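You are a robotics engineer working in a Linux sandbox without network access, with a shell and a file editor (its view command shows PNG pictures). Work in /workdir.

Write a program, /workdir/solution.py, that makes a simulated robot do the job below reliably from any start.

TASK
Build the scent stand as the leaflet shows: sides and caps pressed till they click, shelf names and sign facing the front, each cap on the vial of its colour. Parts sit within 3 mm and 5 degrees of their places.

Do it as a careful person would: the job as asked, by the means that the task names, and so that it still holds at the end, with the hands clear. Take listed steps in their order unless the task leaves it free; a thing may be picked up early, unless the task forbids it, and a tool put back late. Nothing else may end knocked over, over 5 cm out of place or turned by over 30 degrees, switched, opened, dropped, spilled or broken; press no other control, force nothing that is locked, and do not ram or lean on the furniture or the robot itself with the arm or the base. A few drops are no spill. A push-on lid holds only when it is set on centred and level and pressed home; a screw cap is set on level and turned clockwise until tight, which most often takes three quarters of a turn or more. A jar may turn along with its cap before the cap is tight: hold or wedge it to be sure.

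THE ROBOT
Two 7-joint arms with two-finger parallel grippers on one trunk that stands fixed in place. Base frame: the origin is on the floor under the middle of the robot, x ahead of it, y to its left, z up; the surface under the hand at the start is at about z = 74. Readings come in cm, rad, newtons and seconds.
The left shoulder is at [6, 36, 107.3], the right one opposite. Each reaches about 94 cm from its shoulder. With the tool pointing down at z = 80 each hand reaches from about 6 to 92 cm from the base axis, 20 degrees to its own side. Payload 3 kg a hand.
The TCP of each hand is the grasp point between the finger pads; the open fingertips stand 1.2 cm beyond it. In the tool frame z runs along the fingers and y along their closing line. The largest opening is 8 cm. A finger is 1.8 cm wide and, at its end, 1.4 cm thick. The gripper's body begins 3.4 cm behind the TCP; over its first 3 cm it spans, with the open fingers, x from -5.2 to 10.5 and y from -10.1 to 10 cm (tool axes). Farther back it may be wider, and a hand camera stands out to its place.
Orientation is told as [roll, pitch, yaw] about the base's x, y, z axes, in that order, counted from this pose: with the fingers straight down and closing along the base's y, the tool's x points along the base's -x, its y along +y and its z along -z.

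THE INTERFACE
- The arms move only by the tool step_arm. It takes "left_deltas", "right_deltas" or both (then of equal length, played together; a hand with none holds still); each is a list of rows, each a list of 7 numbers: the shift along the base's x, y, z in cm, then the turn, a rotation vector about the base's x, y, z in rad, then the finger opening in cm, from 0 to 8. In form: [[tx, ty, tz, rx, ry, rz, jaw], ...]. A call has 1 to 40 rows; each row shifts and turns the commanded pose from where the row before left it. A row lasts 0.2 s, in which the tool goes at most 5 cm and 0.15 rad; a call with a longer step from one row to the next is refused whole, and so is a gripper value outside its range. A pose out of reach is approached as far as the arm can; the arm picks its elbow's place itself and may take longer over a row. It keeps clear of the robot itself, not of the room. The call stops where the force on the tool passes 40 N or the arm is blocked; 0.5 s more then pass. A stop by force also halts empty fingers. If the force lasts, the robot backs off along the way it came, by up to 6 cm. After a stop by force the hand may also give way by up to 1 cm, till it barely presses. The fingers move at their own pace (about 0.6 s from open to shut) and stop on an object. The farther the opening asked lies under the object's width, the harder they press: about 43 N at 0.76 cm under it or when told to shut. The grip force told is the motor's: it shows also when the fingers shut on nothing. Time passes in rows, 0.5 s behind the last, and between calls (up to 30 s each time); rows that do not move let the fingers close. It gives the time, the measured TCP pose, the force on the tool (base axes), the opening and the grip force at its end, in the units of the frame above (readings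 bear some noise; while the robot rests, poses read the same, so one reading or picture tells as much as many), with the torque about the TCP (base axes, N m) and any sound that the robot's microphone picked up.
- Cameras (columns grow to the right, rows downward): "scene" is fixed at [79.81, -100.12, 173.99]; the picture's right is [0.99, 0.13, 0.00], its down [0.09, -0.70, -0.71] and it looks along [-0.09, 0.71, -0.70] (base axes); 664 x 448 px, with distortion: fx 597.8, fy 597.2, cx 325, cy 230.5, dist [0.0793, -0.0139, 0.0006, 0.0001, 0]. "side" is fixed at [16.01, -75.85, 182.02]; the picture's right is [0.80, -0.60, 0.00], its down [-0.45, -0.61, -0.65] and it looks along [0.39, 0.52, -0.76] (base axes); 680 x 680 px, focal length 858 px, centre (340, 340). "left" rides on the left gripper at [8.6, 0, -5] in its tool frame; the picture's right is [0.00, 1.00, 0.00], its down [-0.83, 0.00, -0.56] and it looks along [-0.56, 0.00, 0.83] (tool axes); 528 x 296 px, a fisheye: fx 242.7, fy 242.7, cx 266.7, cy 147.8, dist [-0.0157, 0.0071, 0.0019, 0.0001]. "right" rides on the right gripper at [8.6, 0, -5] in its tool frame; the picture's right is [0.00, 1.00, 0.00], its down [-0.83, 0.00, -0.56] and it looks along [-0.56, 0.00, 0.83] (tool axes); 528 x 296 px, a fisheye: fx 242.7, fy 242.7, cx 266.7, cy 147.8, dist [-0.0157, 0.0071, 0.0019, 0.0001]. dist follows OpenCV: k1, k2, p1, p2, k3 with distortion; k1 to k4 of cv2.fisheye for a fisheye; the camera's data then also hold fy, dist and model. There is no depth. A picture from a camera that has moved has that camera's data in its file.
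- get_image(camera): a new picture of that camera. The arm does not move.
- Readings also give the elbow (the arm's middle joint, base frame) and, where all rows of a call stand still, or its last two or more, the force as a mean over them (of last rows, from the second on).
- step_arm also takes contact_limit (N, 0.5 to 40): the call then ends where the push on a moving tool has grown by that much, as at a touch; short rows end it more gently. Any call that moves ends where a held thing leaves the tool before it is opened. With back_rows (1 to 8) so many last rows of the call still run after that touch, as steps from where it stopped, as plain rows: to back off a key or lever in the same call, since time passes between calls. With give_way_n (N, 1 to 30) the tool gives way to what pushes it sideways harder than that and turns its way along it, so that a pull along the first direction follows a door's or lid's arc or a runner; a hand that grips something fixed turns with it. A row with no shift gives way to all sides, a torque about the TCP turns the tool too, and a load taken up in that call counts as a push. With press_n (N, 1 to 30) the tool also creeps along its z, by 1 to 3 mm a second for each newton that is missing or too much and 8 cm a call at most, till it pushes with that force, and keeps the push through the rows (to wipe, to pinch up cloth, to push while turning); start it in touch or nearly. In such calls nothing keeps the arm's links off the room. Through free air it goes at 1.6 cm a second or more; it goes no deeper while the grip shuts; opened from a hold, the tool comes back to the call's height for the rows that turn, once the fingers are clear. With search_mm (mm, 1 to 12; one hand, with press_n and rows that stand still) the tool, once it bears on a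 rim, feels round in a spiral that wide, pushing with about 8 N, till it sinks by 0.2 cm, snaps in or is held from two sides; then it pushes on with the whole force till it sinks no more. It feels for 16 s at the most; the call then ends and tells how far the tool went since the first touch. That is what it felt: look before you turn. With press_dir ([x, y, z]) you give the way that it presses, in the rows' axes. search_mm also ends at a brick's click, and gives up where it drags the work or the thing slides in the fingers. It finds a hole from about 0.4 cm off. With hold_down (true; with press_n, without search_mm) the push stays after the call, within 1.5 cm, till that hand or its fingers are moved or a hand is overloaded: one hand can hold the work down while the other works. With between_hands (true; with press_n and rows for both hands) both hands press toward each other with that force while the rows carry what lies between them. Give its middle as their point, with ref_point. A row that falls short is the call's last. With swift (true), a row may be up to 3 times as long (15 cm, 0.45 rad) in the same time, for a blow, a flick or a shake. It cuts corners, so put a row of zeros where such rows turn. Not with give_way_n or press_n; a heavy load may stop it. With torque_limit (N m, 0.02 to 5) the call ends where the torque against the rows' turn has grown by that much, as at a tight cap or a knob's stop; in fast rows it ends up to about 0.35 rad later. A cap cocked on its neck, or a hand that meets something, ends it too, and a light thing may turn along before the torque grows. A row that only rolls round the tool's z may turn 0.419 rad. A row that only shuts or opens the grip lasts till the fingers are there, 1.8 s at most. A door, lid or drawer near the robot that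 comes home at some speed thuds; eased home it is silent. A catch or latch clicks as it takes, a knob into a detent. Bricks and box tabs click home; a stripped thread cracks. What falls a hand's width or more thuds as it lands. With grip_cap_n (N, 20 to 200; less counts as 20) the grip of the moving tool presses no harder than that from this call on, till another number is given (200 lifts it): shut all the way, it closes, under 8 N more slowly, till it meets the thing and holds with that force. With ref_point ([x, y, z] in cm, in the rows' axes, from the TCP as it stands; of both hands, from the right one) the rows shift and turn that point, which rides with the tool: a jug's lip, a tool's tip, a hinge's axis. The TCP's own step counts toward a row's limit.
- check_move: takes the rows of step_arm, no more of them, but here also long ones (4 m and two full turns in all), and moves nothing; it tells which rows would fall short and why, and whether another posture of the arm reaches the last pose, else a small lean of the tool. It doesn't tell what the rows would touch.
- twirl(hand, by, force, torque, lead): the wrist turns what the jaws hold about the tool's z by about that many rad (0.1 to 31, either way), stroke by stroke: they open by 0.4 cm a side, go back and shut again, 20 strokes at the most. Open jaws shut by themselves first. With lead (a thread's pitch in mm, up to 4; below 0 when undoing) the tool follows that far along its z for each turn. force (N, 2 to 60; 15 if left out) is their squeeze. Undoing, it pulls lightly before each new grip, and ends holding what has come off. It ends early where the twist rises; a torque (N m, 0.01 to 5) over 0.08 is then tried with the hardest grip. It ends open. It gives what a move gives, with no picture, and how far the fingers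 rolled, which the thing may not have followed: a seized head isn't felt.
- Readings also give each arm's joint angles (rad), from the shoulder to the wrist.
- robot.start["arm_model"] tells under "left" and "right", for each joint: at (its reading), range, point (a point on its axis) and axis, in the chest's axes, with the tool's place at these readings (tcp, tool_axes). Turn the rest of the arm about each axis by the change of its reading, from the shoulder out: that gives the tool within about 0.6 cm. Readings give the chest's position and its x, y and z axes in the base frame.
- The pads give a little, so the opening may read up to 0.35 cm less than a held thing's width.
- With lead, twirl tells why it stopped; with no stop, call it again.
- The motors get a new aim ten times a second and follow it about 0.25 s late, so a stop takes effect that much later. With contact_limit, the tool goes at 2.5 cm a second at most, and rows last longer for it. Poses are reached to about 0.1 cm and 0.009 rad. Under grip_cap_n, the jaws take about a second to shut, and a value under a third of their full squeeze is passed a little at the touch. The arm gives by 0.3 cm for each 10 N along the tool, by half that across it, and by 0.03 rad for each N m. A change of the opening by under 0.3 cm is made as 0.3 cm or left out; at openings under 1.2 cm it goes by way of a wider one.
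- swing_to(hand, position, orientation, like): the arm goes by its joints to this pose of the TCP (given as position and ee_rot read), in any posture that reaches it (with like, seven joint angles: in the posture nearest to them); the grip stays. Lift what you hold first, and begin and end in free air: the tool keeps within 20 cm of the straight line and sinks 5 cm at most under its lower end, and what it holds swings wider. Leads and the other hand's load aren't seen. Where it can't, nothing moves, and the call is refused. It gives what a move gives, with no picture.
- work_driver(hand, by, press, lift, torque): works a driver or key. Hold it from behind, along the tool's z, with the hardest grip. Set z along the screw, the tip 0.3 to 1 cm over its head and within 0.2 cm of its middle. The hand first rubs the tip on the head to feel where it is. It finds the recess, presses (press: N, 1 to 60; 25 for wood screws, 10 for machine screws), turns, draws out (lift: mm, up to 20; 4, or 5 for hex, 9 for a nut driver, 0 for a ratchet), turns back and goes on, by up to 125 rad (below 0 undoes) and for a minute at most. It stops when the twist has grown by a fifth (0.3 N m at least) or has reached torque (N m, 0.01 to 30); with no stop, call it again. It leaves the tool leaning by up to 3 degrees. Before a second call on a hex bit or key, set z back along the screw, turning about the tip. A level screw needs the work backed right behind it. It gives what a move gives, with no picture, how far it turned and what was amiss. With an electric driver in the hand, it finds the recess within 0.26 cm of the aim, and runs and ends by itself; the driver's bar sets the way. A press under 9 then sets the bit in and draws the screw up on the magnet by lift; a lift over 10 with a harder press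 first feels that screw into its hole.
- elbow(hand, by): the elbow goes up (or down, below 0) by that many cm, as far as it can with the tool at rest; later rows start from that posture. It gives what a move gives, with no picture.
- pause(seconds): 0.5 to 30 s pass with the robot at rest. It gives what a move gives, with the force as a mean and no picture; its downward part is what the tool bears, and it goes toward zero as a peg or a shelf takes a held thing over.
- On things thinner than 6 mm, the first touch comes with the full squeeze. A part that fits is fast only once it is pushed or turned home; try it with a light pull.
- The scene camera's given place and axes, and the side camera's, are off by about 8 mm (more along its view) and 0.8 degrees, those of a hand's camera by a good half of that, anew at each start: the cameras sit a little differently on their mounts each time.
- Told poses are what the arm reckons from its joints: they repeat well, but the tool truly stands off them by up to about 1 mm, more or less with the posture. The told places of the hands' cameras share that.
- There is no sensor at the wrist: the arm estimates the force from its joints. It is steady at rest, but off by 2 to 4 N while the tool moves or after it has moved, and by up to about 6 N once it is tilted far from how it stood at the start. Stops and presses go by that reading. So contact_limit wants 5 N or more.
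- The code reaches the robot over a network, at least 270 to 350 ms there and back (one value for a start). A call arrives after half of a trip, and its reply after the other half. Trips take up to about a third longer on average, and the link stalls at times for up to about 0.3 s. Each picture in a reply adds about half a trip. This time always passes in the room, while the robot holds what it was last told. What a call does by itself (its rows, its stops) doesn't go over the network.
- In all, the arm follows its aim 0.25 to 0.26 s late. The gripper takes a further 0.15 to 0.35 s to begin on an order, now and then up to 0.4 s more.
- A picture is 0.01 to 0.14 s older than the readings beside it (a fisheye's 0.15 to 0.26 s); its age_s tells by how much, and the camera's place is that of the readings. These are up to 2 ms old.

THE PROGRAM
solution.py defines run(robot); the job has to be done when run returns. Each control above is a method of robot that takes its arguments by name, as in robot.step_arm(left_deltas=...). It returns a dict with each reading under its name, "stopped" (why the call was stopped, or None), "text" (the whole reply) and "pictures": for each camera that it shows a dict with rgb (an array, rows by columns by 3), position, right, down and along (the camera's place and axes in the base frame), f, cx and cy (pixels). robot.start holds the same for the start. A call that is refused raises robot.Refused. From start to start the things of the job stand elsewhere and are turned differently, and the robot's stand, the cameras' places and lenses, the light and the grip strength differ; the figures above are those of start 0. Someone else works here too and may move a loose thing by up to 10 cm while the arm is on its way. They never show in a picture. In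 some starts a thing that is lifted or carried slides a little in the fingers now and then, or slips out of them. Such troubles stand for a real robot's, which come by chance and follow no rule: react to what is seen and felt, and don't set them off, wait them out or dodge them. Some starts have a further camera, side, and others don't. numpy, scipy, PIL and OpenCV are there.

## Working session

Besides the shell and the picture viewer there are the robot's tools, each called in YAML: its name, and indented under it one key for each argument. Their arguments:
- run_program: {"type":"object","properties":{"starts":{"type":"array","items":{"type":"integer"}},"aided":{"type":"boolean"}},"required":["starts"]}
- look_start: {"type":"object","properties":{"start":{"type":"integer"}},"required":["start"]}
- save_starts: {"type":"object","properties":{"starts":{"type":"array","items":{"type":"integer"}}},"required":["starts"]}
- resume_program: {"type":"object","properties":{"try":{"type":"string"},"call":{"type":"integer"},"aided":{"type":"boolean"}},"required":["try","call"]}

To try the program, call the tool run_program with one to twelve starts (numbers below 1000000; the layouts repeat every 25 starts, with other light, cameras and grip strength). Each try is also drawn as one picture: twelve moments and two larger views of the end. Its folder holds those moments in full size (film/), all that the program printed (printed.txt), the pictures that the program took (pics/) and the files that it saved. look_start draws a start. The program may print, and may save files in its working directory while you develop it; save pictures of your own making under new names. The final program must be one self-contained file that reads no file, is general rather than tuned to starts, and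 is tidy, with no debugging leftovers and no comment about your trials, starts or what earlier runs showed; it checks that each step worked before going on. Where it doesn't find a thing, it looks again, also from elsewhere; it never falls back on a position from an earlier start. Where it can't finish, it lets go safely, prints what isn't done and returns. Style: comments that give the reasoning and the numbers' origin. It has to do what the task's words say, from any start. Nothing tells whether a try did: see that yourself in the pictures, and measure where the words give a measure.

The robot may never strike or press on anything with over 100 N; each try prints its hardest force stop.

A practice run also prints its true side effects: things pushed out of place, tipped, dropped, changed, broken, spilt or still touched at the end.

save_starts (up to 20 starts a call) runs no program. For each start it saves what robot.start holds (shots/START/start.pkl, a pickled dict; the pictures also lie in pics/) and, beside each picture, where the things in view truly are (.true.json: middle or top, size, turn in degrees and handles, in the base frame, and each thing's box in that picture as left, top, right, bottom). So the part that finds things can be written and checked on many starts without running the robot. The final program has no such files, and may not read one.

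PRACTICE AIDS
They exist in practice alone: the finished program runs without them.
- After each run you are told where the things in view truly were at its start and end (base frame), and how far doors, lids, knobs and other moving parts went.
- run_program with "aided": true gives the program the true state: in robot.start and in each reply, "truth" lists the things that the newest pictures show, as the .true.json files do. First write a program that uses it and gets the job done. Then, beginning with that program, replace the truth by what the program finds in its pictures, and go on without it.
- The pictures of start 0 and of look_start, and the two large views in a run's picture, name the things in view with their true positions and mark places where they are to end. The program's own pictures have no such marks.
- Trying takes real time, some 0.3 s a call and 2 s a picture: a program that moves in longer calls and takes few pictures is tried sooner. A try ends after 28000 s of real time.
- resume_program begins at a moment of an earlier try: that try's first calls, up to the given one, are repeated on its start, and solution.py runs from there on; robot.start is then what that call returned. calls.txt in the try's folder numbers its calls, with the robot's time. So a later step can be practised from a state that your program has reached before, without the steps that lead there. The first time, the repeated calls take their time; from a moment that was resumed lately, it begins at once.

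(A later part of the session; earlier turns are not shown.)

run_program:
  starts: [0]

```text
start 0: the program ran to its end; ended at 297 s after 114 calls; force stops 2, the hardest at 56 N; side effects: sc side2 is still touched; picture: runs/007_start0/film.png
truly, at the start (base frame, cm): stand board middle [69.0, -7.9, 74.9], turned -90.0 degrees; brown shelf middle [72.7, 15.9, 74.9], turned -6.0 degrees; orange vial middle [84.2, -35.1, 76.9], turned 39.0 degrees; blue vial middle [73.8, -29.5, 76.9], turned -98.0 degrees; pink shelf middle [84.4, -8.1, 74.9], turned -81.0 degrees; red vial middle [73.8, -41.8, 76.9], turned 14.0 degrees; purple vial middle [82.8, -45.2, 76.9], turned -31.0 degrees; cream shelf middle [72.7, 7.6, 74.9], turned -1.0 degrees; yellow vial middle [75.3, -35.4, 76.9], turned -23.0 degrees; green vial middle [85.4, -29.1, 76.9], turned 17.0 degrees; name board middle [77.7, -23.2, 76.1], turned 175.0 degrees; stepped side middle [64.4, 29.9, 82.5], turned -90.0 degrees; stepped side middle [64.4, 23.9, 82.5], turned -90.0 degrees; orange cap middle [49.9, -28.2, 74.9], turned -100.0 degrees; blue cap middle [68.6, -42.3, 74.9], turned -96.0 degrees; red cap middle [67.7, -29.6, 74.9], turned 60.0 degrees
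truly, at the end (base frame, cm): stand board middle [74.2, -1.8, 74.9], turned -72.0 degrees; brown shelf middle [71.9, 18.2, 74.9], turned 12.0 degrees; orange vial middle [84.2, -35.1, 76.9], turned 39.0 degrees; blue vial middle [73.8, -29.5, 76.9], turned -98.0 degrees; pink shelf middle [45.0, -4.8, 74.9], turned 90.0 degrees; red vial middle [73.8, -41.8, 76.9], turned 14.0 degrees; purple vial middle [82.8, -45.2, 76.9], turned -31.0 degrees; cream shelf middle [72.7, 12.5, 74.9], turned 16.0 degrees; yellow vial middle [75.3, -35.4, 76.9], turned -23.0 degrees; green vial middle [85.4, -29.1, 76.9], turned 17.0 degrees; name board middle [77.7, -23.2, 76.1], turned 175.0 degrees; stepped side middle [77.0, -9.8, 82.8], turned -71.0 degrees; stepped side middle [71.5, 6.3, 82.7], turned -72.0 degrees; orange cap middle [49.9, -28.2, 74.9], turned -100.0 degrees; blue cap middle [68.6, -42.3, 74.9], turned -96.0 degrees; red cap middle [67.7, -29.6, 74.9], turned 60.0 degrees
 "solution.py", line 1186, in move
    raise Trouble(f'the {arm.side} arm stopped ({stopped})')
<run_path>.Trouble: the left arm stopped (stopped in row 14 (left hand): the force on the tool passed its limit at 56 N (the readings are from after the stop); the commanded pose is now the measured one)
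```

```bash
cd /workdir; cut -c1-260 runs/007_start0/log.txt | grep -v '^ *File\|^ *~\|^    [a-z]'
```

```text
   0.0 c0 survey
 153.1 c56 {'board': ['0.08(11)', '0.43(13)'], 'brown shelf': ['0.00(0)', '0.22(6)', '0.09(3)', '0.22(6)', '0.09(3)', '0.22(6)', '0.09(3)', '0.22(6)'], 'pink shelf': ['0.00(0)', '0.24(7)', '0.00(0)', '0.24(7)', '0.00(0)', '0.24(7)', '0.00(0)', '0.24(7)'], 'cre
 153.1 c56 {'board': '[69.0 -7.9]-90', 'rack': '[64.4 26.8]-90', 'left side': '[64.4 23.9]-90', 'right side': '[64.4 29.9]-90', 'brown shelf': '[72.7 15.9]-6', 'pink shelf': '[84.5 -8.1]-81', 'cream shelf': '[72.7 7.6]-2', 'sign': '[77.7 -23.3]-5', 'orange via
 153.1 c56 take pink shelf right 0.69 h9 l20 > h180 l20 grip[-0.0 -0.3 2.4]
 162.2 c58    fit 58 pink shelf [-0.01 -0.07 0.03] [0.0 -0.1 -0.3] s0.70 n280
 164.1 c59      r  [83.96 -7.95 82.94] F [0.4 -1.4 -2.6] open 6.49 
 168.6 c61      r {'contact_limit': 7.0} [83.99 -8.01 76.50] F [-0.1 -0.8 -2.0] open 6.49 
 170.1 c62      r  [84.10 -8.09 76.86] F [-0.4 -0.5 0.3] open 4.75 stopped in row 1 (right hand): the force on the tool passed its limit at 40 N (the readings are from after the stop); the commanded pose is now the measured one
 171.8 c63 set_down pink shelf right 0.69 h9 l20 > h180 l20 grip[-0.0 -0.3 2.4]
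 177.9 c65    fit 65 pink shelf [0.10 -0.00 -0.17] [0.0 0.3 -0.2] s0.40 n213
 182.0 c67      r {'contact_limit': 7.0} [45.04 -4.78 76.85] F [-0.7 -0.8 1.4] open 4.73 stopped in row 4 (right hand): the force on the tool changed by as much as was asked; the commanded pose now lies on the row's line, as far along as the tool got
 183.5 c68      r  [45.03 -4.78 76.85] F [-1.2 -0.9 1.3] open 6.53 
 188.0 c71      r  [45.02 -4.74 83.87] F [1.3 -1.0 0.5] open 8.01 
 188.0 c72    fit 72 pink shelf [-0.01 0.19 -0.00] [0.0 -0.0 0.2] s0.80 n285
 188.0 c72 take left side right 1.00 h-180 l-40 > h-180 l-40 grip[0.0 -2.4 3.8]
 198.0 c74    fit 74 left side [-0.07 -0.02 -0.04] [-0.0 -0.0 -0.0] s0.88 n128
 200.8 c75      r  [61.97 23.86 85.62] F [1.2 -0.7 -3.3] open 3.19 
 205.3 c77      r {'contact_limit': 7.0} [61.96 23.84 79.32] F [-0.9 -0.5 -1.4] open 3.19 
 206.9 c78      r  [61.93 23.85 79.34] F [-0.9 -0.5 -1.2] open 1.21 
 208.5 c79 insert left side right 1.00 h-180 l-40 > h-180 l-40 grip[0.0 -2.4 3.8]
 211.4 c81    fit 81 left side [-0.02 0.01 -0.00] [-0.0 -0.4 0.1] s0.84 n69 board [-0.14 0.05 0.03] [0.1 -0.0 0.2] s1.00 n204
 216.4 c84      r {'contact_limit': 7.0} [66.48 0.57 80.28] F [0.2 -0.7 -3.9] open 1.21 stopped in row 4 (right hand): the force on the tool changed by as much as was asked; the commanded pose now lies on the row's line, as far along as the tool got
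 234.1 c85      r {'press_n': 10, 'search_mm': 4} [66.52 0.63 79.54] F [-2.3 -3.3 5.4] open 1.21  went since the first touch: [0.05, 0.01, -0.09]
 236.2 c86      r {'press_n': 15} [66.51 0.63 79.52] F [-3.3 -4.0 13.8] open 1.21 
 238.2 c87      r {'press_n': 22} [66.54 0.61 79.45] F [-4.7 -7.0 21.1] open 1.21  heard: snap
 240.6 c88      r  [66.53 0.61 79.46] F [-0.3 -0.7 -2.3] open 2.4 
 245.2 c91      r  [66.53 0.59 85.29] F [-2.0 -0.9 -2.4] open 7.96 
 245.2 c92    fit 92 board+ [0.11 0.05 0.07] [0.1 0.0 -0.0] s0.94 n340
 245.2 c92 take right side left 0.59 h-180 l-30 > h-180 l-30 grip[0.0 2.7 6.8]
 257.5 c95    fit 95 right side [-0.04 0.03 -0.00] [0.0 -0.0 0.0] s0.85 n92
 260.1 c96      l  [66.85 29.79 88.54] F [-1.6 -0.1 0.4] open 3.19 
 264.4 c98      l {'contact_limit': 7.0} [66.82 29.83 82.68] F [-0.8 0.6 0.7] open 3.19 
 266.6 c99      l  [66.79 29.81 82.71] F [0.6 0.8 3.0] open 1.21 
 268.3 c100 insert right side left 0.59 h-180 l-30 > h-180 l-30 grip[0.0 2.7 6.8]
 273.5 c102    fit 102 right side [0.01 0.03 0.26] [-0.1 0.7 0.2] s0.57 n40 board+ [0.21 -0.01 -0.13] [0.0 -0.0 0.4] s0.86 n229
 278.7 c105      l {'contact_limit': 7.0} [71.67 -16.36 83.01] F [-1.3 -0.6 1.6] open 1.21 stopped in row 4 (left hand): the force on the tool changed by as much as was asked; the commanded pose now lies on the row's line, as far along as the tool got
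 280.8 c106      l {'press_n': 15} [71.69 -16.41 82.99] F [-4.5 2.3 13.4] open 1.21 
 282.9 c107      l {'press_n': 22} [71.68 -16.48 82.99] F [-6.5 4.6 20.4] open 1.21 
 285.0 c108      l {'press_n': 30} [71.68 -16.50 82.98] F [-8.5 5.8 29.3] open 1.21 
 287.4 c109      l  [71.71 -16.50 82.99] F [-2.4 -0.2 0.7] open 2.4 
 292.5 c112      l  [71.64 -16.39 88.05] F [-1.1 0.4 -1.2] open 8.01 
 292.5 c113    fit 113 board+ [-0.04 -0.09 0.06] [-0.2 0.1 -0.1] s0.82 n367
 292.5 c113 take brown shelf left 1.00 h-96 l0 > h-179 l0 grip[0.0 0.0 2.1]
 296.7 c114      l  [73.21 9.75 89.95] F [-4.1 -0.9 3.2] open 7.99 stopped in row 14 (left hand): the force on the tool passed its limit at 56 N (the readings are from after the stop); the commanded pose is now the measured one
 296.7 c114 !! take Trouble the left arm stopped (stopped in row 14 (left hand): the force on the tool passed its limit at 56 N (the readings are from after the stop); the commanded pose is now the measured one)
 296.7 c114 Traceback (most recent call last):
    Job(robot).work()
<run_path>.Trouble: the left arm stopped (stopped in row 14 (left hand): the force on the tool passed its limit at 56 N (the readings are from after the stop); the commanded pose is now the measured one)

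 296.7 c114 real 228 s
```

View /workdir/runs/007_start0/film.png

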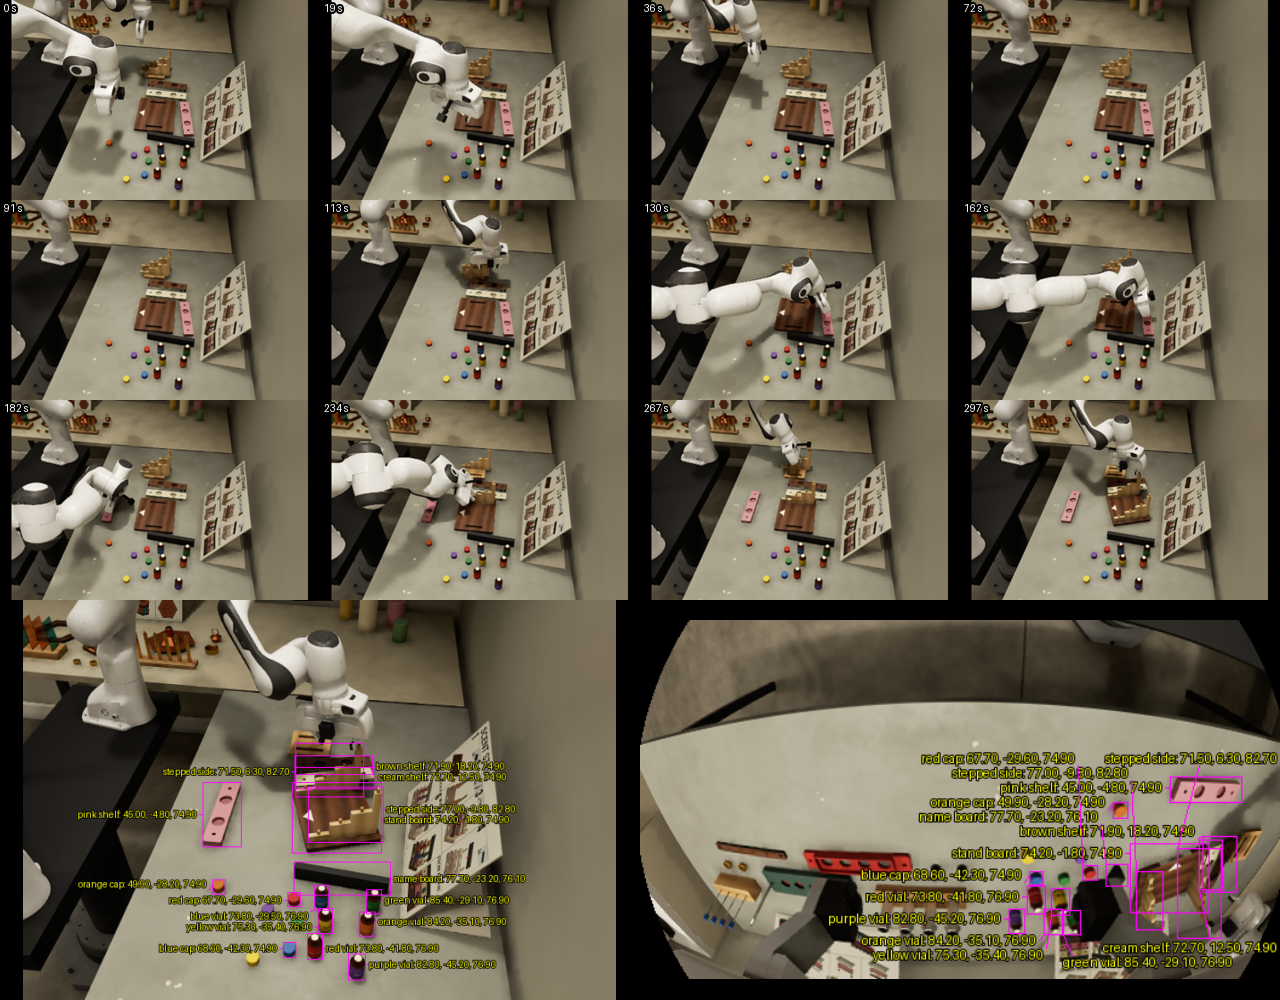

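```bash
cd /workdir; sed -n 103,116p runs/007_start0/calls.txt | cut -c1-250; cat > solution.py <<'E'
import numpy as np
def run(robot):
    def st(rows,full=False,**k):
        r=robot.step_arm(left_deltas=rows,**k); t=r['text']
        print(k,r['left_position'],r['left_ee_rot'],r['left_contact_force'],r['left_wrist_torque'],r['left_opening'],r['stopped'],[l for l in t.split('\n') if not l.startswith(('left_','right_','t:','chest'))])
    Z=[[0]*7]
    st(Z*2)
    st(Z*6,press_n=15,press_dir=[0,0,-1])
    st(Z*2)
    st([[0,0,.3,0,0,0,0]])
    st([[0,0,-.3,0,0,0,0]])
    try: st(Z*10,press_n=22,press_dir=[0,0,-1],give_way_n=2)
    except robot.Refused as e: print(e)
    st(Z*2)
    st(Z*3,press_n=22,press_dir=[0,0,-1],search_mm=2)
    st(Z*2)
    st([[0]*6+[2.4]])
    st([[0,0,1,0,0,0,2.4]])
    st([[0,0,1,0,0,0,2.4]])
    st([[0,0,1,0,0,0,2.4]])
E
```

```text
103 275.3 s step_arm
104 276.4 s step_arm
105 278.7 s step_arm
106 280.8 s step_arm
107 282.9 s step_arm
108 285.0 s step_arm
109 287.4 s step_arm
110 289.0 s step_arm
111 290.5 s step_arm
112 292.5 s step_arm
113 292.9 s get_image
114 296.7 s step_arm
```

resume_program:
  try: "007_start0"
  call: 105

```text
start 0: the program ran to its end; ended at 314 s after 13 calls; force stops 1, the hardest at 40 N; side effects: none; picture: runs/008_start0/film.png
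truly, at the start (base frame, cm): stand board middle [69.0, -7.9, 74.9], turned -90.0 degrees; brown shelf middle [72.7, 15.9, 74.9], turned -6.0 degrees; orange vial middle [84.2, -35.1, 76.9], turned 39.0 degrees; blue vial middle [73.8, -29.5, 76.9], turned -98.0 degrees; pink shelf middle [84.4, -8.1, 74.9], turned -81.0 degrees; red vial middle [73.8, -41.8, 76.9], turned 14.0 degrees; purple vial middle [82.8, -45.2, 76.9], turned -31.0 degrees; cream shelf middle [72.7, 7.6, 74.9], turned -1.0 degrees; yellow vial middle [75.3, -35.4, 76.9], turned -23.0 degrees; green vial middle [85.4, -29.1, 76.9], turned 17.0 degrees; name board middle [77.7, -23.2, 76.1], turned 175.0 degrees; stepped side middle [64.4, 29.9, 82.5], turned -90.0 degrees; stepped side middle [64.4, 23.9, 82.5], turned -90.0 degrees; orange cap middle [49.9, -28.2, 74.9], turned -100.0 degrees; blue cap middle [68.6, -42.3, 74.9], turned -96.0 degrees; red cap middle [67.7, -29.6, 74.9], turned 60.0 degrees
truly, at the end (base frame, cm): stand board middle [69.0, -7.9, 74.9], turned -89.0 degrees; brown shelf middle [72.7, 15.9, 74.9], turned -6.0 degrees; orange vial middle [84.2, -35.1, 76.9], turned 39.0 degrees; blue vial middle [73.8, -29.5, 76.9], turned -98.0 degrees; pink shelf middle [45.0, -4.8, 74.9], turned 90.0 degrees; red vial middle [73.8, -41.8, 76.9], turned 14.0 degrees; purple vial middle [82.8, -45.2, 76.9], turned -31.0 degrees; cream shelf middle [72.7, 7.6, 74.9], turned -1.0 degrees; yellow vial middle [75.3, -35.4, 76.9], turned -23.0 degrees; green vial middle [85.4, -29.1, 76.9], turned 17.0 degrees; name board middle [77.7, -23.2, 76.1], turned 175.0 degrees; stepped side middle [69.2, -16.4, 82.8], turned -89.0 degrees; stepped side middle [68.9, 0.6, 82.7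], turned -89.0 degrees; orange cap middle [49.9, -28.2, 74.9], turned -100.0 degrees; blue cap middle [68.6, -42.3, 74.9], turned -96.0 degrees; red cap middle [67.7, -29.6, 74.9], turned 60.0 degrees
allow a turn about the tool's z of: [1.745, -4.363]", 'stops so far: 1, the hardest at 40 N']
{} [71.7, -16.42, 82.99] [-0.007, 0.512, -3.133] [-4.5, 2.5, 14.8] [0.81, 0.17, 0.2] 1.21 None ["left joints allow a turn about the tool's z of: [1.745, -4.363]", 'stops so far: 1, the hardest at 40 N']
{} [71.7, -16.39, 82.99] [-0.005, 0.511, -3.129] [-0.6, 0.5, 8.2] [0.63, 0.0, 0.28] 1.21 None ["left joints allow a turn about the tool's z of: [1.745, -4.363]", 'stops so far: 1, the hardest at 40 N']
{} [71.7, -16.39, 82.99] [-0.005, 0.513, -3.129] [-2.2, 1.9, 12.8] [0.71, 0.07, 0.27] 1.21 None ["left joints allow a turn about the tool's z of: [1.745, -4.363]", 'stops so far: 1, the hardest at 40 N']
{'press_n': 22, 'press_dir': [0, 0, -1], 'give_way_n': 2} [71.71, -16.36, 82.98] [0.003, 0.515, -3.126] [-2.5, 0.4, 20.5] [0.65, 0.11, 0.32] 1.21 None ["left joints allow a turn about the tool's z of: [1.745, -4.538]", 'stops so far: 1, the hardest at 40 N']
{} [71.71, -16.36, 82.98] [0.003, 0.515, -3.126] [-2.6, 0.5, 20.7] [0.67, 0.2, 0.22] 1.21 None ["left joints allow a turn about the tool's z of: [1.745, -4.538]", 'stops so far: 1, the hardest at 40 N']
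{'press_n': 22, 'press_dir': [0, 0, -1], 'search_mm': 2} [71.6, -16.32, 83.0] [0.007, 0.518, -3.133] [3.3, -3.7, 8.1] [0.09, -0.35, 0.47] 1.21 None ["left joints allow a turn about the tool's z of: [1.745, -4.538]", 'the left tool went since the first touch: [-0.1, 0.05, 0.03]', 'stops so far: 1, the hardest at 40 N']
{} [71.6, -16.29, 82.99] [0.009, 0.516, -3.129] [2.6, -3.1, 8.8] [0.14, -0.33, 0.47] 1.21 None ["left joints allow a turn about the tool's z of: [1.745, -4.538]", 'stops so far: 1, the hardest at 40 N']
{} [71.59, -16.29, 82.98] [0.009, 0.516, -3.129] [-2.2, -0.3, 1.9] [0.32, -0.29, 0.28] 2.4 None ["left joints allow a turn about the tool's z of: [1.745, -4.538]", 'stops so far: 1, the hardest at 40 N']
{} [71.47, -16.19, 83.49] [0.0, 0.515, -3.126] [-1.5, 2.1, 0.8] [0.33, -0.24, 0.14] 2.4 None ["left joints allow a turn about the tool's z of: [1.745, -4.538]", 'stops so far: 1, the hardest at 40 N']
{} [71.46, -16.16, 84.4] [-0.002, 0.515, -3.126] [-2.0, 0.3, 0.5] [0.53, -0.31, 0.16] 2.4 None ["left joints allow a turn about the tool's z of: [1.745, -4.538]", 'stops so far: 1, the hardest at 40 N']
{} [71.5, -16.21, 85.46] [-0.007, 0.508, -3.129] [-1.9, 1.0, -0.1] [0.28, -0.23, 0.15] 2.4 None ["left joints allow a turn about the tool's z of: [1.745, -4.538]", 'stops so far: 1, the hardest at 40 N']
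```

```bash
cd /workdir; cat > solution.py <<'E'
import numpy as np,re
def run(robot):
    def st(rows,**k):
        r=robot.step_arm(left_deltas=rows,**k); t=r['text']
        print(r['left_position'],r['left_ee_rot'],r['left_contact_force'],r['left_wrist_torque'],r['stopped'],re.findall('heard.*',t)); return 'snap' in t
    Z=[[0]*7]
    st(Z*6,press_n=20,press_dir=[0,0,-1])
    for i in range(8):
        if st([[-.1,.04,0,0,0,0,0]]+Z*3,press_n=20,press_dir=[0,0,-1]): break
    st([[0,0,1,0,0,0,0]]); st([[0]*6+[2.4]])
E
```

```text
(no output)
```

resume_program:
  try: "007_start0"
  call: 105

```text
start 0: the program ran to its end; ended at 297 s after 11 calls; force stops 0; side effects: none; picture: runs/009_start0/film.png
truly, at the start (base frame, cm): stand board middle [69.0, -7.9, 74.9], turned -90.0 degrees; brown shelf middle [72.7, 15.9, 74.9], turned -6.0 degrees; orange vial middle [84.2, -35.1, 76.9], turned 39.0 degrees; blue vial middle [73.8, -29.5, 76.9], turned -98.0 degrees; pink shelf middle [84.4, -8.1, 74.9], turned -81.0 degrees; red vial middle [73.8, -41.8, 76.9], turned 14.0 degrees; purple vial middle [82.8, -45.2, 76.9], turned -31.0 degrees; cream shelf middle [72.7, 7.6, 74.9], turned -1.0 degrees; yellow vial middle [75.3, -35.4, 76.9], turned -23.0 degrees; green vial middle [85.4, -29.1, 76.9], turned 17.0 degrees; name board middle [77.7, -23.2, 76.1], turned 175.0 degrees; stepped side middle [64.4, 29.9, 82.5], turned -90.0 degrees; stepped side middle [64.4, 23.9, 82.5], turned -90.0 degrees; orange cap middle [49.9, -28.2, 74.9], turned -100.0 degrees; blue cap middle [68.6, -42.3, 74.9], turned -96.0 degrees; red cap middle [67.7, -29.6, 74.9], turned 60.0 degrees
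truly, at the end (base frame, cm): stand board middle [68.7, -7.8, 74.9], turned -90.0 degrees; brown shelf middle [72.7, 15.9, 74.9], turned -6.0 degrees; orange vial middle [84.2, -35.1, 76.9], turned 39.0 degrees; blue vial middle [73.8, -29.5, 76.9], turned -98.0 degrees; pink shelf middle [45.0, -4.8, 74.9], turned 90.0 degrees; red vial middle [73.8, -41.8, 76.9], turned 14.0 degrees; purple vial middle [82.8, -45.2, 76.9], turned -31.0 degrees; cream shelf middle [72.7, 7.6, 74.9], turned -1.0 degrees; yellow vial middle [75.3, -35.4, 76.9], turned -23.0 degrees; green vial middle [85.4, -29.1, 76.9], turned 17.0 degrees; name board middle [77.7, -23.2, 76.1], turned 175.0 degrees; stepped side middle [68.8, -16.3, 82.8], turned -90.0 degrees; stepped side middle [68.7, 0.7, 82.7], turned -90.0 degrees; orange cap middle [49.9, -28.2, 74.9], turned -100.0 degrees; blue cap middle [68.6, -42.3, 74.9], turned -96.0 degrees; red cap middle [67.7, -29.6, 74.9], turned 60.0 degrees
[71.69, -16.46, 83.0] [-0.009, 0.511, -3.135] [-6.3, 4.2, 19.3] [0.9, 0.12, 0.24] None []
[71.69, -16.43, 82.99] [-0.004, 0.513, -3.133] [-3.2, 1.6, 18.8] [0.83, 0.04, 0.35] None []
[71.71, -16.39, 82.99] [-0.002, 0.515, -3.129] [-0.6, 0.8, 18.0] [0.77, 0.06, 0.3] None []
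[71.66, -16.37, 82.99] [0.0, 0.517, -3.128] [1.6, -0.2, 17.9] [0.71, 0.1, 0.27] None []
[71.6, -16.33, 82.99] [0.005, 0.522, -3.122] [4.1, -1.4, 18.1] [0.64, -0.06, 0.38] None []
[71.58, -16.3, 83.0] [0.008, 0.523, -3.121] [4.4, -1.9, 19.4] [0.47, -0.07, 0.33] None []
[71.55, -16.28, 83.01] [0.011, 0.525, -3.121] [5.9, -2.7, 19.4] [0.5, -0.2, 0.34] None []
[71.56, -16.27, 83.02] [0.012, 0.529, -3.119] [8.0, -3.0, 18.9] [0.46, -0.24, 0.36] None []
[71.48, -16.24, 83.02] [0.014, 0.531, -3.117] [8.6, -2.1, 18.8] [0.32, -0.34, 0.31] None []
[71.06, -16.18, 83.04] [0.004, 0.522, -3.127] [4.1, -2.1, 6.9] [0.41, -0.13, 0.2] None []
[71.06, -16.18, 83.03] [0.004, 0.522, -3.127] [-1.5, -0.5, 0.3] [0.53, 0.02, 0.37] None []
```

```bash
cd /workdir; ls; wc -l src/*.py exp/*.py; cat build.sh; ls runs
```

```text
__pycache__
build.sh
exp
mont.py
pics
runs
shots
solution.py
src
start0
truth.py
up.py
v
    83 src/10_geometry.py
   260 src/20_parts.py
    40 src/25_gripper.py
   259 src/30_sight.py
   140 src/35_finder.py
   174 src/50_arm.py
   193 src/60_planner.py
   143 src/70_scene.py
   131 src/80_job.py
    44 exp/base0.py
   112 exp/dims.py
    38 exp/geo.py
    31 exp/lib.py
    17 exp/ortho.py
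    17 exp/survey.py
    29 exp/t_col.py
    30 exp/t_find.py
    13 exp/t_fit.py
    21 exp/t_plan.py
    12 exp/t_plan2.py
    11 exp/t_tab.py
    69 exp/trace.py
  1867 total
#!/bin/sh
cd /workdir; if [ "$1" = final ]; then cat src/*.py > solution.py; else cat src/*.py exp/trace.py > solution.py; fi; python -m py_compile solution.py && wc -l solution.py
003_start0
004_start0
005_start0
005_start1
005_start10
005_start11
005_start2
005_start3
005_start4
005_start5
005_start6
005_start7
005_start8
005_start9
006_start0
007_start0
008_start0
009_start0
```

```bash
cd /workdir; cat src/10_geometry.py src/20_parts.py src/25_gripper.py
```

```text
import copy
import itertools
from collections import namedtuple
from functools import cached_property

import cv2
import numpy as np
from scipy import ndimage
from scipy.spatial import cKDTree
from scipy.spatial.transform import Rotation

# ---------------------------------------------------------------------------
# Poses: 4 x 4 matrices, lengths in cm
# ---------------------------------------------------------------------------

UP = np.array([0.0, 0.0, 1.0])
TABLE = 74.0  # height of the table top, as the robot's description gives it
FINGERS_DOWN = np.diag([-1.0, 1.0, -1.0])  # tool axes at roll = pitch = yaw = 0


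def pose(place=(0, 0, 0), axes=np.eye(3)):
    matrix = np.eye(4)
    matrix[:3, :3], matrix[:3, 3] = axes, place
    return matrix


def inverse(matrix):
    return pose(-matrix[:3, 3] @ matrix[:3, :3], matrix[:3, :3].T)


def apply(matrix, points):
    return np.asarray(points) @ matrix[:3, :3].T + matrix[:3, 3]


def shifted(matrix, by):
    return pose(matrix[:3, 3] + by, matrix[:3, :3])


def turn(vector):
    """Rotation matrix of a rotation vector (rad)."""
    return cv2.Rodrigues(np.asarray(vector, float))[0]


def turn_between(start, end):
    """Rotation vector, in the base's axes, that takes one pose's axes to another's."""
    return Rotation.from_matrix(end[:3, :3] @ start[:3, :3].T).as_rotvec()


def about(axis, degrees):
    return turn(np.eye(3)['xyz'.index(axis)] * np.radians(degrees))


def heading_of(vector):
    return np.degrees(np.arctan2(vector[1], vector[0]))


def angle_between(first, second):
    return np.degrees(np.arccos(np.clip(unit(first) @ unit(second), -1, 1)))


def unit(vectors):
    return vectors / (np.linalg.norm(vectors, axis=-1, keepdims=True) + 1e-12)


def tool_axes(heading, lean=0.0):
    """Tool axes whose camera looks toward `heading`, the fingers leaning that way by `lean`.

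    The fingers always close level.  A positive lean lowers the hand camera, a negative one raises it.
    """
    return about('z', heading) @ about('y', -lean) @ FINGERS_DOWN


def spaced(low, high, step):
    """Evenly spaced numbers from low to high, ends included, at most `step` apart."""
    return np.linspace(low, high, max(2, int(np.ceil((high - low) / step - 1e-9)) + 1))


def box_distance(points, low, high):
    """Signed distance of points from a box that lies along the axes."""
    excess = np.maximum(np.asarray(low) - points, points - np.asarray(high))
    return np.linalg.norm(np.maximum(excess, 0), axis=-1) + np.minimum(excess.max(axis=-1), 0)


# ---------------------------------------------------------------------------
# The kit: shapes of its parts and what the leaflet asks for
# ---------------------------------------------------------------------------

class Shape:
    """A part in its own frame: solids (to hide and to hit things), visible edges and coloured skin."""

    EDGE_STEP = 0.4  # spacing of edge samples: about 3 px from the usual viewing distance
    SKIN_STEP = 0.6  # spacing of skin samples: finer than the thinnest piece of the gripper

    def __init__(self, kind, tone):
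        self.kind, self.tone = kind, tone
        self.mark = None  # where the front differs from the back, if the outline does not show it
        self.boxes, self.rods, self.hulls, self.edges, self.faces = [], [], [], [], []

    def line(self, start, end):
        start, end = np.array(start, float), np.array(end, float)
        length = np.linalg.norm(end - start)
        inset = min(0.3, 0.3 * length)  # corners are rounded and blurred
        along = spaced(inset, length - inset, self.EDGE_STEP)[:, None]
        self.edges.append((start + along * unit(end - start), unit(end - start) + 0 * along))

    def loop(self, corners):
        for start, end in zip(corners, corners[1:] + corners[:1]):
            self.line(start, end)

    def rectangle(self, x, half_x, half_y, z):
        self.loop([(x + i * half_x, j * half_y, z) for i, j in ((-1, -1), (1, -1), (1, 1), (-1, 1))])

    def ring(self, x, y, radius, z):
        angle = np.linspace(0, 2 * np.pi, max(12, int(20 * radius)), endpoint=False)
        cos, sin = np.cos(angle), np.sin(angle)
        self.edges.append((np.c_[x + radius * cos, y + radius * sin, z + 0 * cos], np.c_[-sin, cos, 0 * cos]))

    def block(self, half_x, half_y, height, top_tone=None):
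        """A box that stands on z = 0, with all its edges."""
        self.box((-half_x, -half_y, 0), (half_x, half_y, height), top_tone)
        self.rectangle(0, half_x, half_y, 0)
        self.rectangle(0, half_x, half_y, height)
        for x, y in itertools.product((-half_x, half_x), (-half_y, half_y)):
            self.line((x, y, 0), (x, y, height))

    def box(self, low, high, top_tone=None):
        self.boxes.append((np.array(low, float), np.array(high, float)))
        self.hulls.append(np.array(list(itertools.product(*np.linspace(low, high, 3).T))))
        for axis, (sign, level) in itertools.product(range(3), ((-1, low), (1, high))):
            ticks = [[level[k]] if k == axis else spaced(low[k], high[k], self.SKIN_STEP) for k in range(3)]
            points = np.array(list(itertools.product(*ticks)))
            self.faces.append((points, sign * np.eye(3)[axis] + 0 * points, top_tone if (axis, sign) == (2, 1) else None))

    def rod(self, x, y, radius, bottom, top, tone=None, top_tone=None):
        """A cylinder along z; its outline depends on the view, so it has no fixed edges."""
        self.rods.append((x, y, radius, bottom, top))
        angle = np.linspace(0, 2 * np.pi, max(6, int(12 * radius)), endpoint=False)
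        outward = np.c_[np.cos(angle), np.sin(angle), 0 * angle]
        self.hulls.append(np.vstack([(x, y, z) + radius * outward for z in (bottom, top)]))
        for z in spaced(bottom, top, self.SKIN_STEP):
            self.faces.append(((x, y, z) + radius * outward, outward, tone))
        disc = np.vstack([np.zeros((1, 3))] + [r * outward for r in spaced(0, radius, self.SKIN_STEP)[1:-1]])
        self.faces.append(((x, y, top) + disc, UP + 0 * disc, top_tone))
        self.faces.append(((x, y, bottom) + disc, 0 * disc - UP, top_tone))

    def finish(self):
        self.edge_points = np.vstack([points for points, _ in self.edges])
        self.edge_tangents = np.vstack([tangents for _, tangents in self.edges])
        self.edge_numbers = np.concatenate([[k] * len(points) for k, (points, _) in enumerate(self.edges)])
        skin = np.vstack([points for points, _, _ in self.faces])
        normals = np.vstack([normals for _, normals, _ in self.faces])
        tones = np.concatenate([[tone or self.tone] * len(points) for points, _, tone in self.faces])
        outside = self.distance(skin + 0.05 * normals) > 0
        self.skin, self.normals, self.tones = skin[outside], normals[outside], tones[outside]
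        self.low, self.high = self.skin.min(axis=0), self.skin.max(axis=0)
        self.middle = (self.low + self.high) / 2
        self.radius = np.linalg.norm(self.high - self.middle)
        return self

    def distance(self, points):
        """Signed distance of points from the solid."""
        distances = [box_distance(points, low, high) for low, high in self.boxes]
        for x, y, radius, bottom, top in self.rods:
            radial = np.stack([np.hypot(points[..., 0] - x, points[..., 1] - y), points[..., 2]], axis=-1)
            distances.append(box_distance(radial, (-radius, bottom), (radius, top)))
        return np.min(distances, axis=0)

    def outline(self, eye):
        """Edge samples seen from `eye` (in this frame): points, tangents and the number of each edge."""
        points, tangents, numbers = [self.edge_points], [self.edge_tangents], [self.edge_numbers]
        for k, (x, y, radius, bottom, top) in enumerate(self.rods):
            toward = np.arctan2(eye[1] - y, eye[0] - x)
            spread = np.arccos(min(1.0, radius / (np.hypot(eye[0] - x, eye[1] - y) + 1e-9)))
            heights = spaced(bottom + 0.25, top - 0.25, self.EDGE_STEP)[:, None]
            for j, angle in enumerate((toward - spread, toward + spread)):
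                points.append((x + radius * np.cos(angle), y + radius * np.sin(angle), 0) + heights * UP)
                tangents.append(UP + 0 * heights)
                numbers.append(np.full(len(heights), len(self.edges) + 2 * k + j))
        return np.vstack(points), np.vstack(tangents), np.concatenate(numbers)

    def hides(self, eye, points, shrink=0.03):
        """Which of the sight lines from `eye` to the points pass through the solid."""
        rays = points - eye + 1e-9
        hidden = np.zeros(len(points), bool)
        for low, high in self.boxes:
            first, second = (low + shrink - eye) / rays, (high - shrink - eye) / rays
            enter, leave = np.minimum(first, second).max(axis=1), np.maximum(first, second).min(axis=1)
            hidden |= np.maximum(enter, 0) < np.minimum(leave, 1)
        for x, y, radius, bottom, top in self.rods:
            offset = eye[:2] - (x, y)
            square = (rays[:, :2] ** 2).sum(axis=1)
            nearest = -(rays[:, :2] @ offset) / square
            half = np.sqrt(np.maximum(nearest ** 2 - (offset @ offset - (radius - shrink) ** 2) / square, 0))
            first, second = (bottom + shrink - eye[2]) / rays[:, 2], (top - shrink - eye[2]) / rays[:, 2]
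            enter = np.maximum(nearest - half, np.minimum(first, second))
            leave = np.minimum(nearest + half, np.maximum(first, second))
            hidden |= np.maximum(enter, 0) < np.minimum(leave, 1)
        return hidden


# Sizes of the kit in cm, measured on its parts.  Every part's frame has x to the right and y to the
# back, as seen from the stand's front, and its origin in the middle of the face that it stands on.
FRONT = np.array([0.0, -1.0, 0.0])
PLANK = 1.8            # thickness of the board and the shelves
SIDE_X = 8.5           # the slots, and so the sides and all pegs, stand this far from the middle
TENON = 1.0            # a side's tenon reaches this far into its slot
STEP_FRONTS = (-8.7, -3.5, 1.7, 6.9)  # three steps and the post
STEP_TOPS = (1.85, 4.85, 7.85, 13.6)
PEG_YS = (-6.1, -0.9, 4.3, 7.8)
PEG = 1.2              # height of a peg
POCKET_X, POCKET_RADIUS, POCKET_DEPTH = 4.0, 1.6, 1.0
VIAL_HEIGHT = 5.9
CAP_HEIGHT = 1.8
CAP_OVERLAP = 1.2      # a cap that is home reaches this far down the neck
RACK_HEIGHT, RACK_SLOT_X = 1.6, 3.0

# The leaflet, from the lowest shelf in front to the highest: the shelf, its left vial, its right vial.
LEAFLET = (('brown', 'orange', 'blue'), ('pink', 'red', 'purple'), ('cream', 'yellow', 'green'))


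def board_shape():
    shape = Shape('board', 'brown')
    shape.block(10.95, 9.45, PLANK)  # 22 x 19 less the bevel
    for x in (-SIDE_X, SIDE_X):
        shape.rectangle(x, 0.7, 4.12, PLANK)
    shape.loop([(-2.15, -5.95, PLANK), (2.15, -5.95, PLANK), (0, -8.4, PLANK)])  # the arrow at the front
    shape.mark = (-5, -7, PLANK), (5, -6.3, PLANK), UP
    return shape.finish()


def add_side(shape, x=0.0, z=0.0):
    """A stepped side with its shoulder at height z."""
    profile = [(STEP_FRONTS[0], z)]
    for front, back, height, peg_y in zip(STEP_FRONTS, STEP_FRONTS[1:] + (8.7,), STEP_TOPS, PEG_YS):
        top = z + height
        shape.box((x - 0.6, front, z), (x + 0.6, back, top))
        shape.rod(x, peg_y, 0.37, top, top + PEG)
        shape.ring(x, peg_y, 0.37, top + PEG)
        profile += [(front, top), (back, top)]
    profile.append((8.7, z))
    shape.box((x - 0.6, -4, z - TENON), (x + 0.6, 4, z))
    for face in (x - 0.6, x + 0.6):
        shape.loop([(face, *corner) for corner in profile + [(4, z), (4, z - TENON), (-4, z - TENON), (-4, z)]])
    for corner in profile:
        shape.line((x - 0.6, *corner), (x + 0.6, *corner))


def side_shape():
    shape = Shape('side', 'beech')
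    add_side(shape)
    return shape.finish()


def rack_shape(loaded=False):
    shape = Shape('rack', 'beech')
    shape.block(5.45, 6.0, RACK_HEIGHT)
    for x in (-RACK_SLOT_X, RACK_SLOT_X) if loaded else ():
        add_side(shape, x, RACK_HEIGHT)
    return shape.finish()


def shelf_shape(colour):
    shape = Shape('shelf', colour)
    shape.block(10.97, 2.39, PLANK)
    shape.mark = (-10.2, -2.4, 0.65), (10.2, -2.4, 1.15), FRONT  # the names
    for sign in (-1, 1):
        shape.ring(sign * SIDE_X, 0, 0.43, PLANK)
        shape.ring(sign * SIDE_X, 0, 0.43, 0)
        shape.ring(sign * POCKET_X, 0, POCKET_RADIUS, PLANK)
    return shape.finish()


def sign_shape():
    shape = Shape('sign', 'black')
    shape.block(10.96, 0.89, 4.2, 'sheen')
    shape.mark = (-10, -0.9, 1.0), (10, -0.9, 3.2), FRONT  # the writing
    return shape.finish()


def vial_shape(colour):
    shape = Shape('vial', colour)
    shape.rod(0, 0, 1.5, 0, 4.3, colour, 'glass')  # as far as the label reaches
    shape.rod(0, 0, 0.9, 4.3, VIAL_HEIGHT - 0.03, 'glass', 'cream')
    shape.ring(0, 0, 1.5, 4.3)
    shape.ring(0, 0, 0.73, VIAL_HEIGHT)  # the white stopper
    shape.ring(0, 0, 1.5, 0)
    return shape.finish()


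def cap_shape(colour):
    shape = Shape('cap', colour)
    shape.rod(0, 0, 1.33, 0, CAP_HEIGHT - 0.08)  # the top's rim is bevelled
    shape.ring(0, 0, 1.3, CAP_HEIGHT - 0.06)
    shape.ring(0, 0, 1.33, 0)
    return shape.finish()


class Thing:
    """A part of the kit, with all that is known about where it is and where it belongs.

    It belongs at `seat`, in the frame of the first of its `bearers`, and slides into that by `depth`.
    """

    def __init__(self, name, shape, bearers=(), seat=(0, 0, 0), depth=0.0):
        self.name, self.shape, self.kind = name, shape, shape.kind
        self.bearers, self.seat, self.depth = list(bearers), pose(seat), depth
        self.round = not shape.boxes
        self.clicks = self.kind in ('side', 'cap')
        self.pose = None
        self.mounted = False

    @property
    def middle(self):
        return apply(self.pose, self.shape.middle)

    @property
    def home(self):
        bearer = self.bearers[0]
        return (bearer.pose if bearer.mounted else bearer.home) @ self.seat

    def at(self, other_pose):
        """A stand-in for this thing at another pose, to plan with."""
        twin = copy.copy(self)
        twin.pose = other_pose
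        return twin


def make_kit():
    """The board, and the other parts in the order of the leaflet's steps."""
    board = Thing('board', board_shape())
    board.mounted = True
    sides = [Thing(f'{hand} side', side_shape(), [board], (x, 0, PLANK), TENON)
             for hand, x in (('left', -SIDE_X), ('right', SIDE_X))]
    shelves, vials, caps = [], [], []
    for (colour, *scents), y, z in zip(LEAFLET, PEG_YS, STEP_TOPS):
        shelves.append(Thing(f'{colour} shelf', shelf_shape(colour), [board] + sides, (0, y, PLANK + z), PEG))
        for scent, x in zip(scents, (-POCKET_X, POCKET_X)):
            vials.append(Thing(f'{scent} vial', vial_shape(scent), shelves[-1:], (x, 0, PLANK - POCKET_DEPTH), POCKET_DEPTH))
            caps.append(Thing(f'{scent} cap', cap_shape(scent), vials[-1:], (0, 0, VIAL_HEIGHT - CAP_OVERLAP), CAP_OVERLAP))
    sign = Thing('sign', sign_shape(), [board] + sides, (0, PEG_YS[-1], PLANK + STEP_TOPS[-1]), PEG)
    return board, sides + shelves + [sign] + vials + caps


# ---------------------------------------------------------------------------
# The gripper's shape, in the tool frame (from the robot's description and its own pictures)
# ---------------------------------------------------------------------------

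FINGERTIP = 1.2  # beyond the TCP


def finger_boxes(opening):
    """One finger, on the +y side: the slim end, then the shank that thickens outward."""
    inner = opening / 2
    return [((-0.9, inner, -0.6), (0.9, inner + 1.4, FINGERTIP)),
            ((-1.0, inner, -1.5), (1.0, inner + 2.0, -0.6)),
            ((-1.1, inner, -3.4), (1.1, inner + 2.6, -1.5))]


BODY_BOXES = (((-2.2, -10.3, -6.0), (2.2, 10.3, -3.4)),    # the body widens toward the wrist
              ((-3.2, -10.3, -11.0), (3.2, 10.3, -6.0)),
              ((-5.4, -2.0, -8.6), (0, 2.0, -4.6)),        # the box on its back
              ((7.4, -1.5, -8.5), (11.4, 1.5, -4.9)),      # the camera
              ((0, -1.5, -10.5), (10.5, 1.5, -7.0)),       # the camera's stalk
              ((-4.6, -4.6, -24.0), (4.6, 4.6, -11.0)))    # flange and last link


def surface(boxes, step):
    """Points on the faces of boxes."""
    points = []
    for low, high in boxes:
        grid = np.array(list(itertools.product(*(spaced(a, b, step) for a, b in zip(low, high)))))
        points.append(grid[box_distance(grid, low, high) > -1e-6])
    return np.vstack(points)


def finger_points(opening):
    points = surface(finger_boxes(opening), 0.7)
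    return np.vstack([points, points * (1, -1, 1)])


BODY_POINTS = np.vstack([surface(BODY_BOXES[:-1], 1.1), surface(BODY_BOXES[-1:], 2.5)])
```

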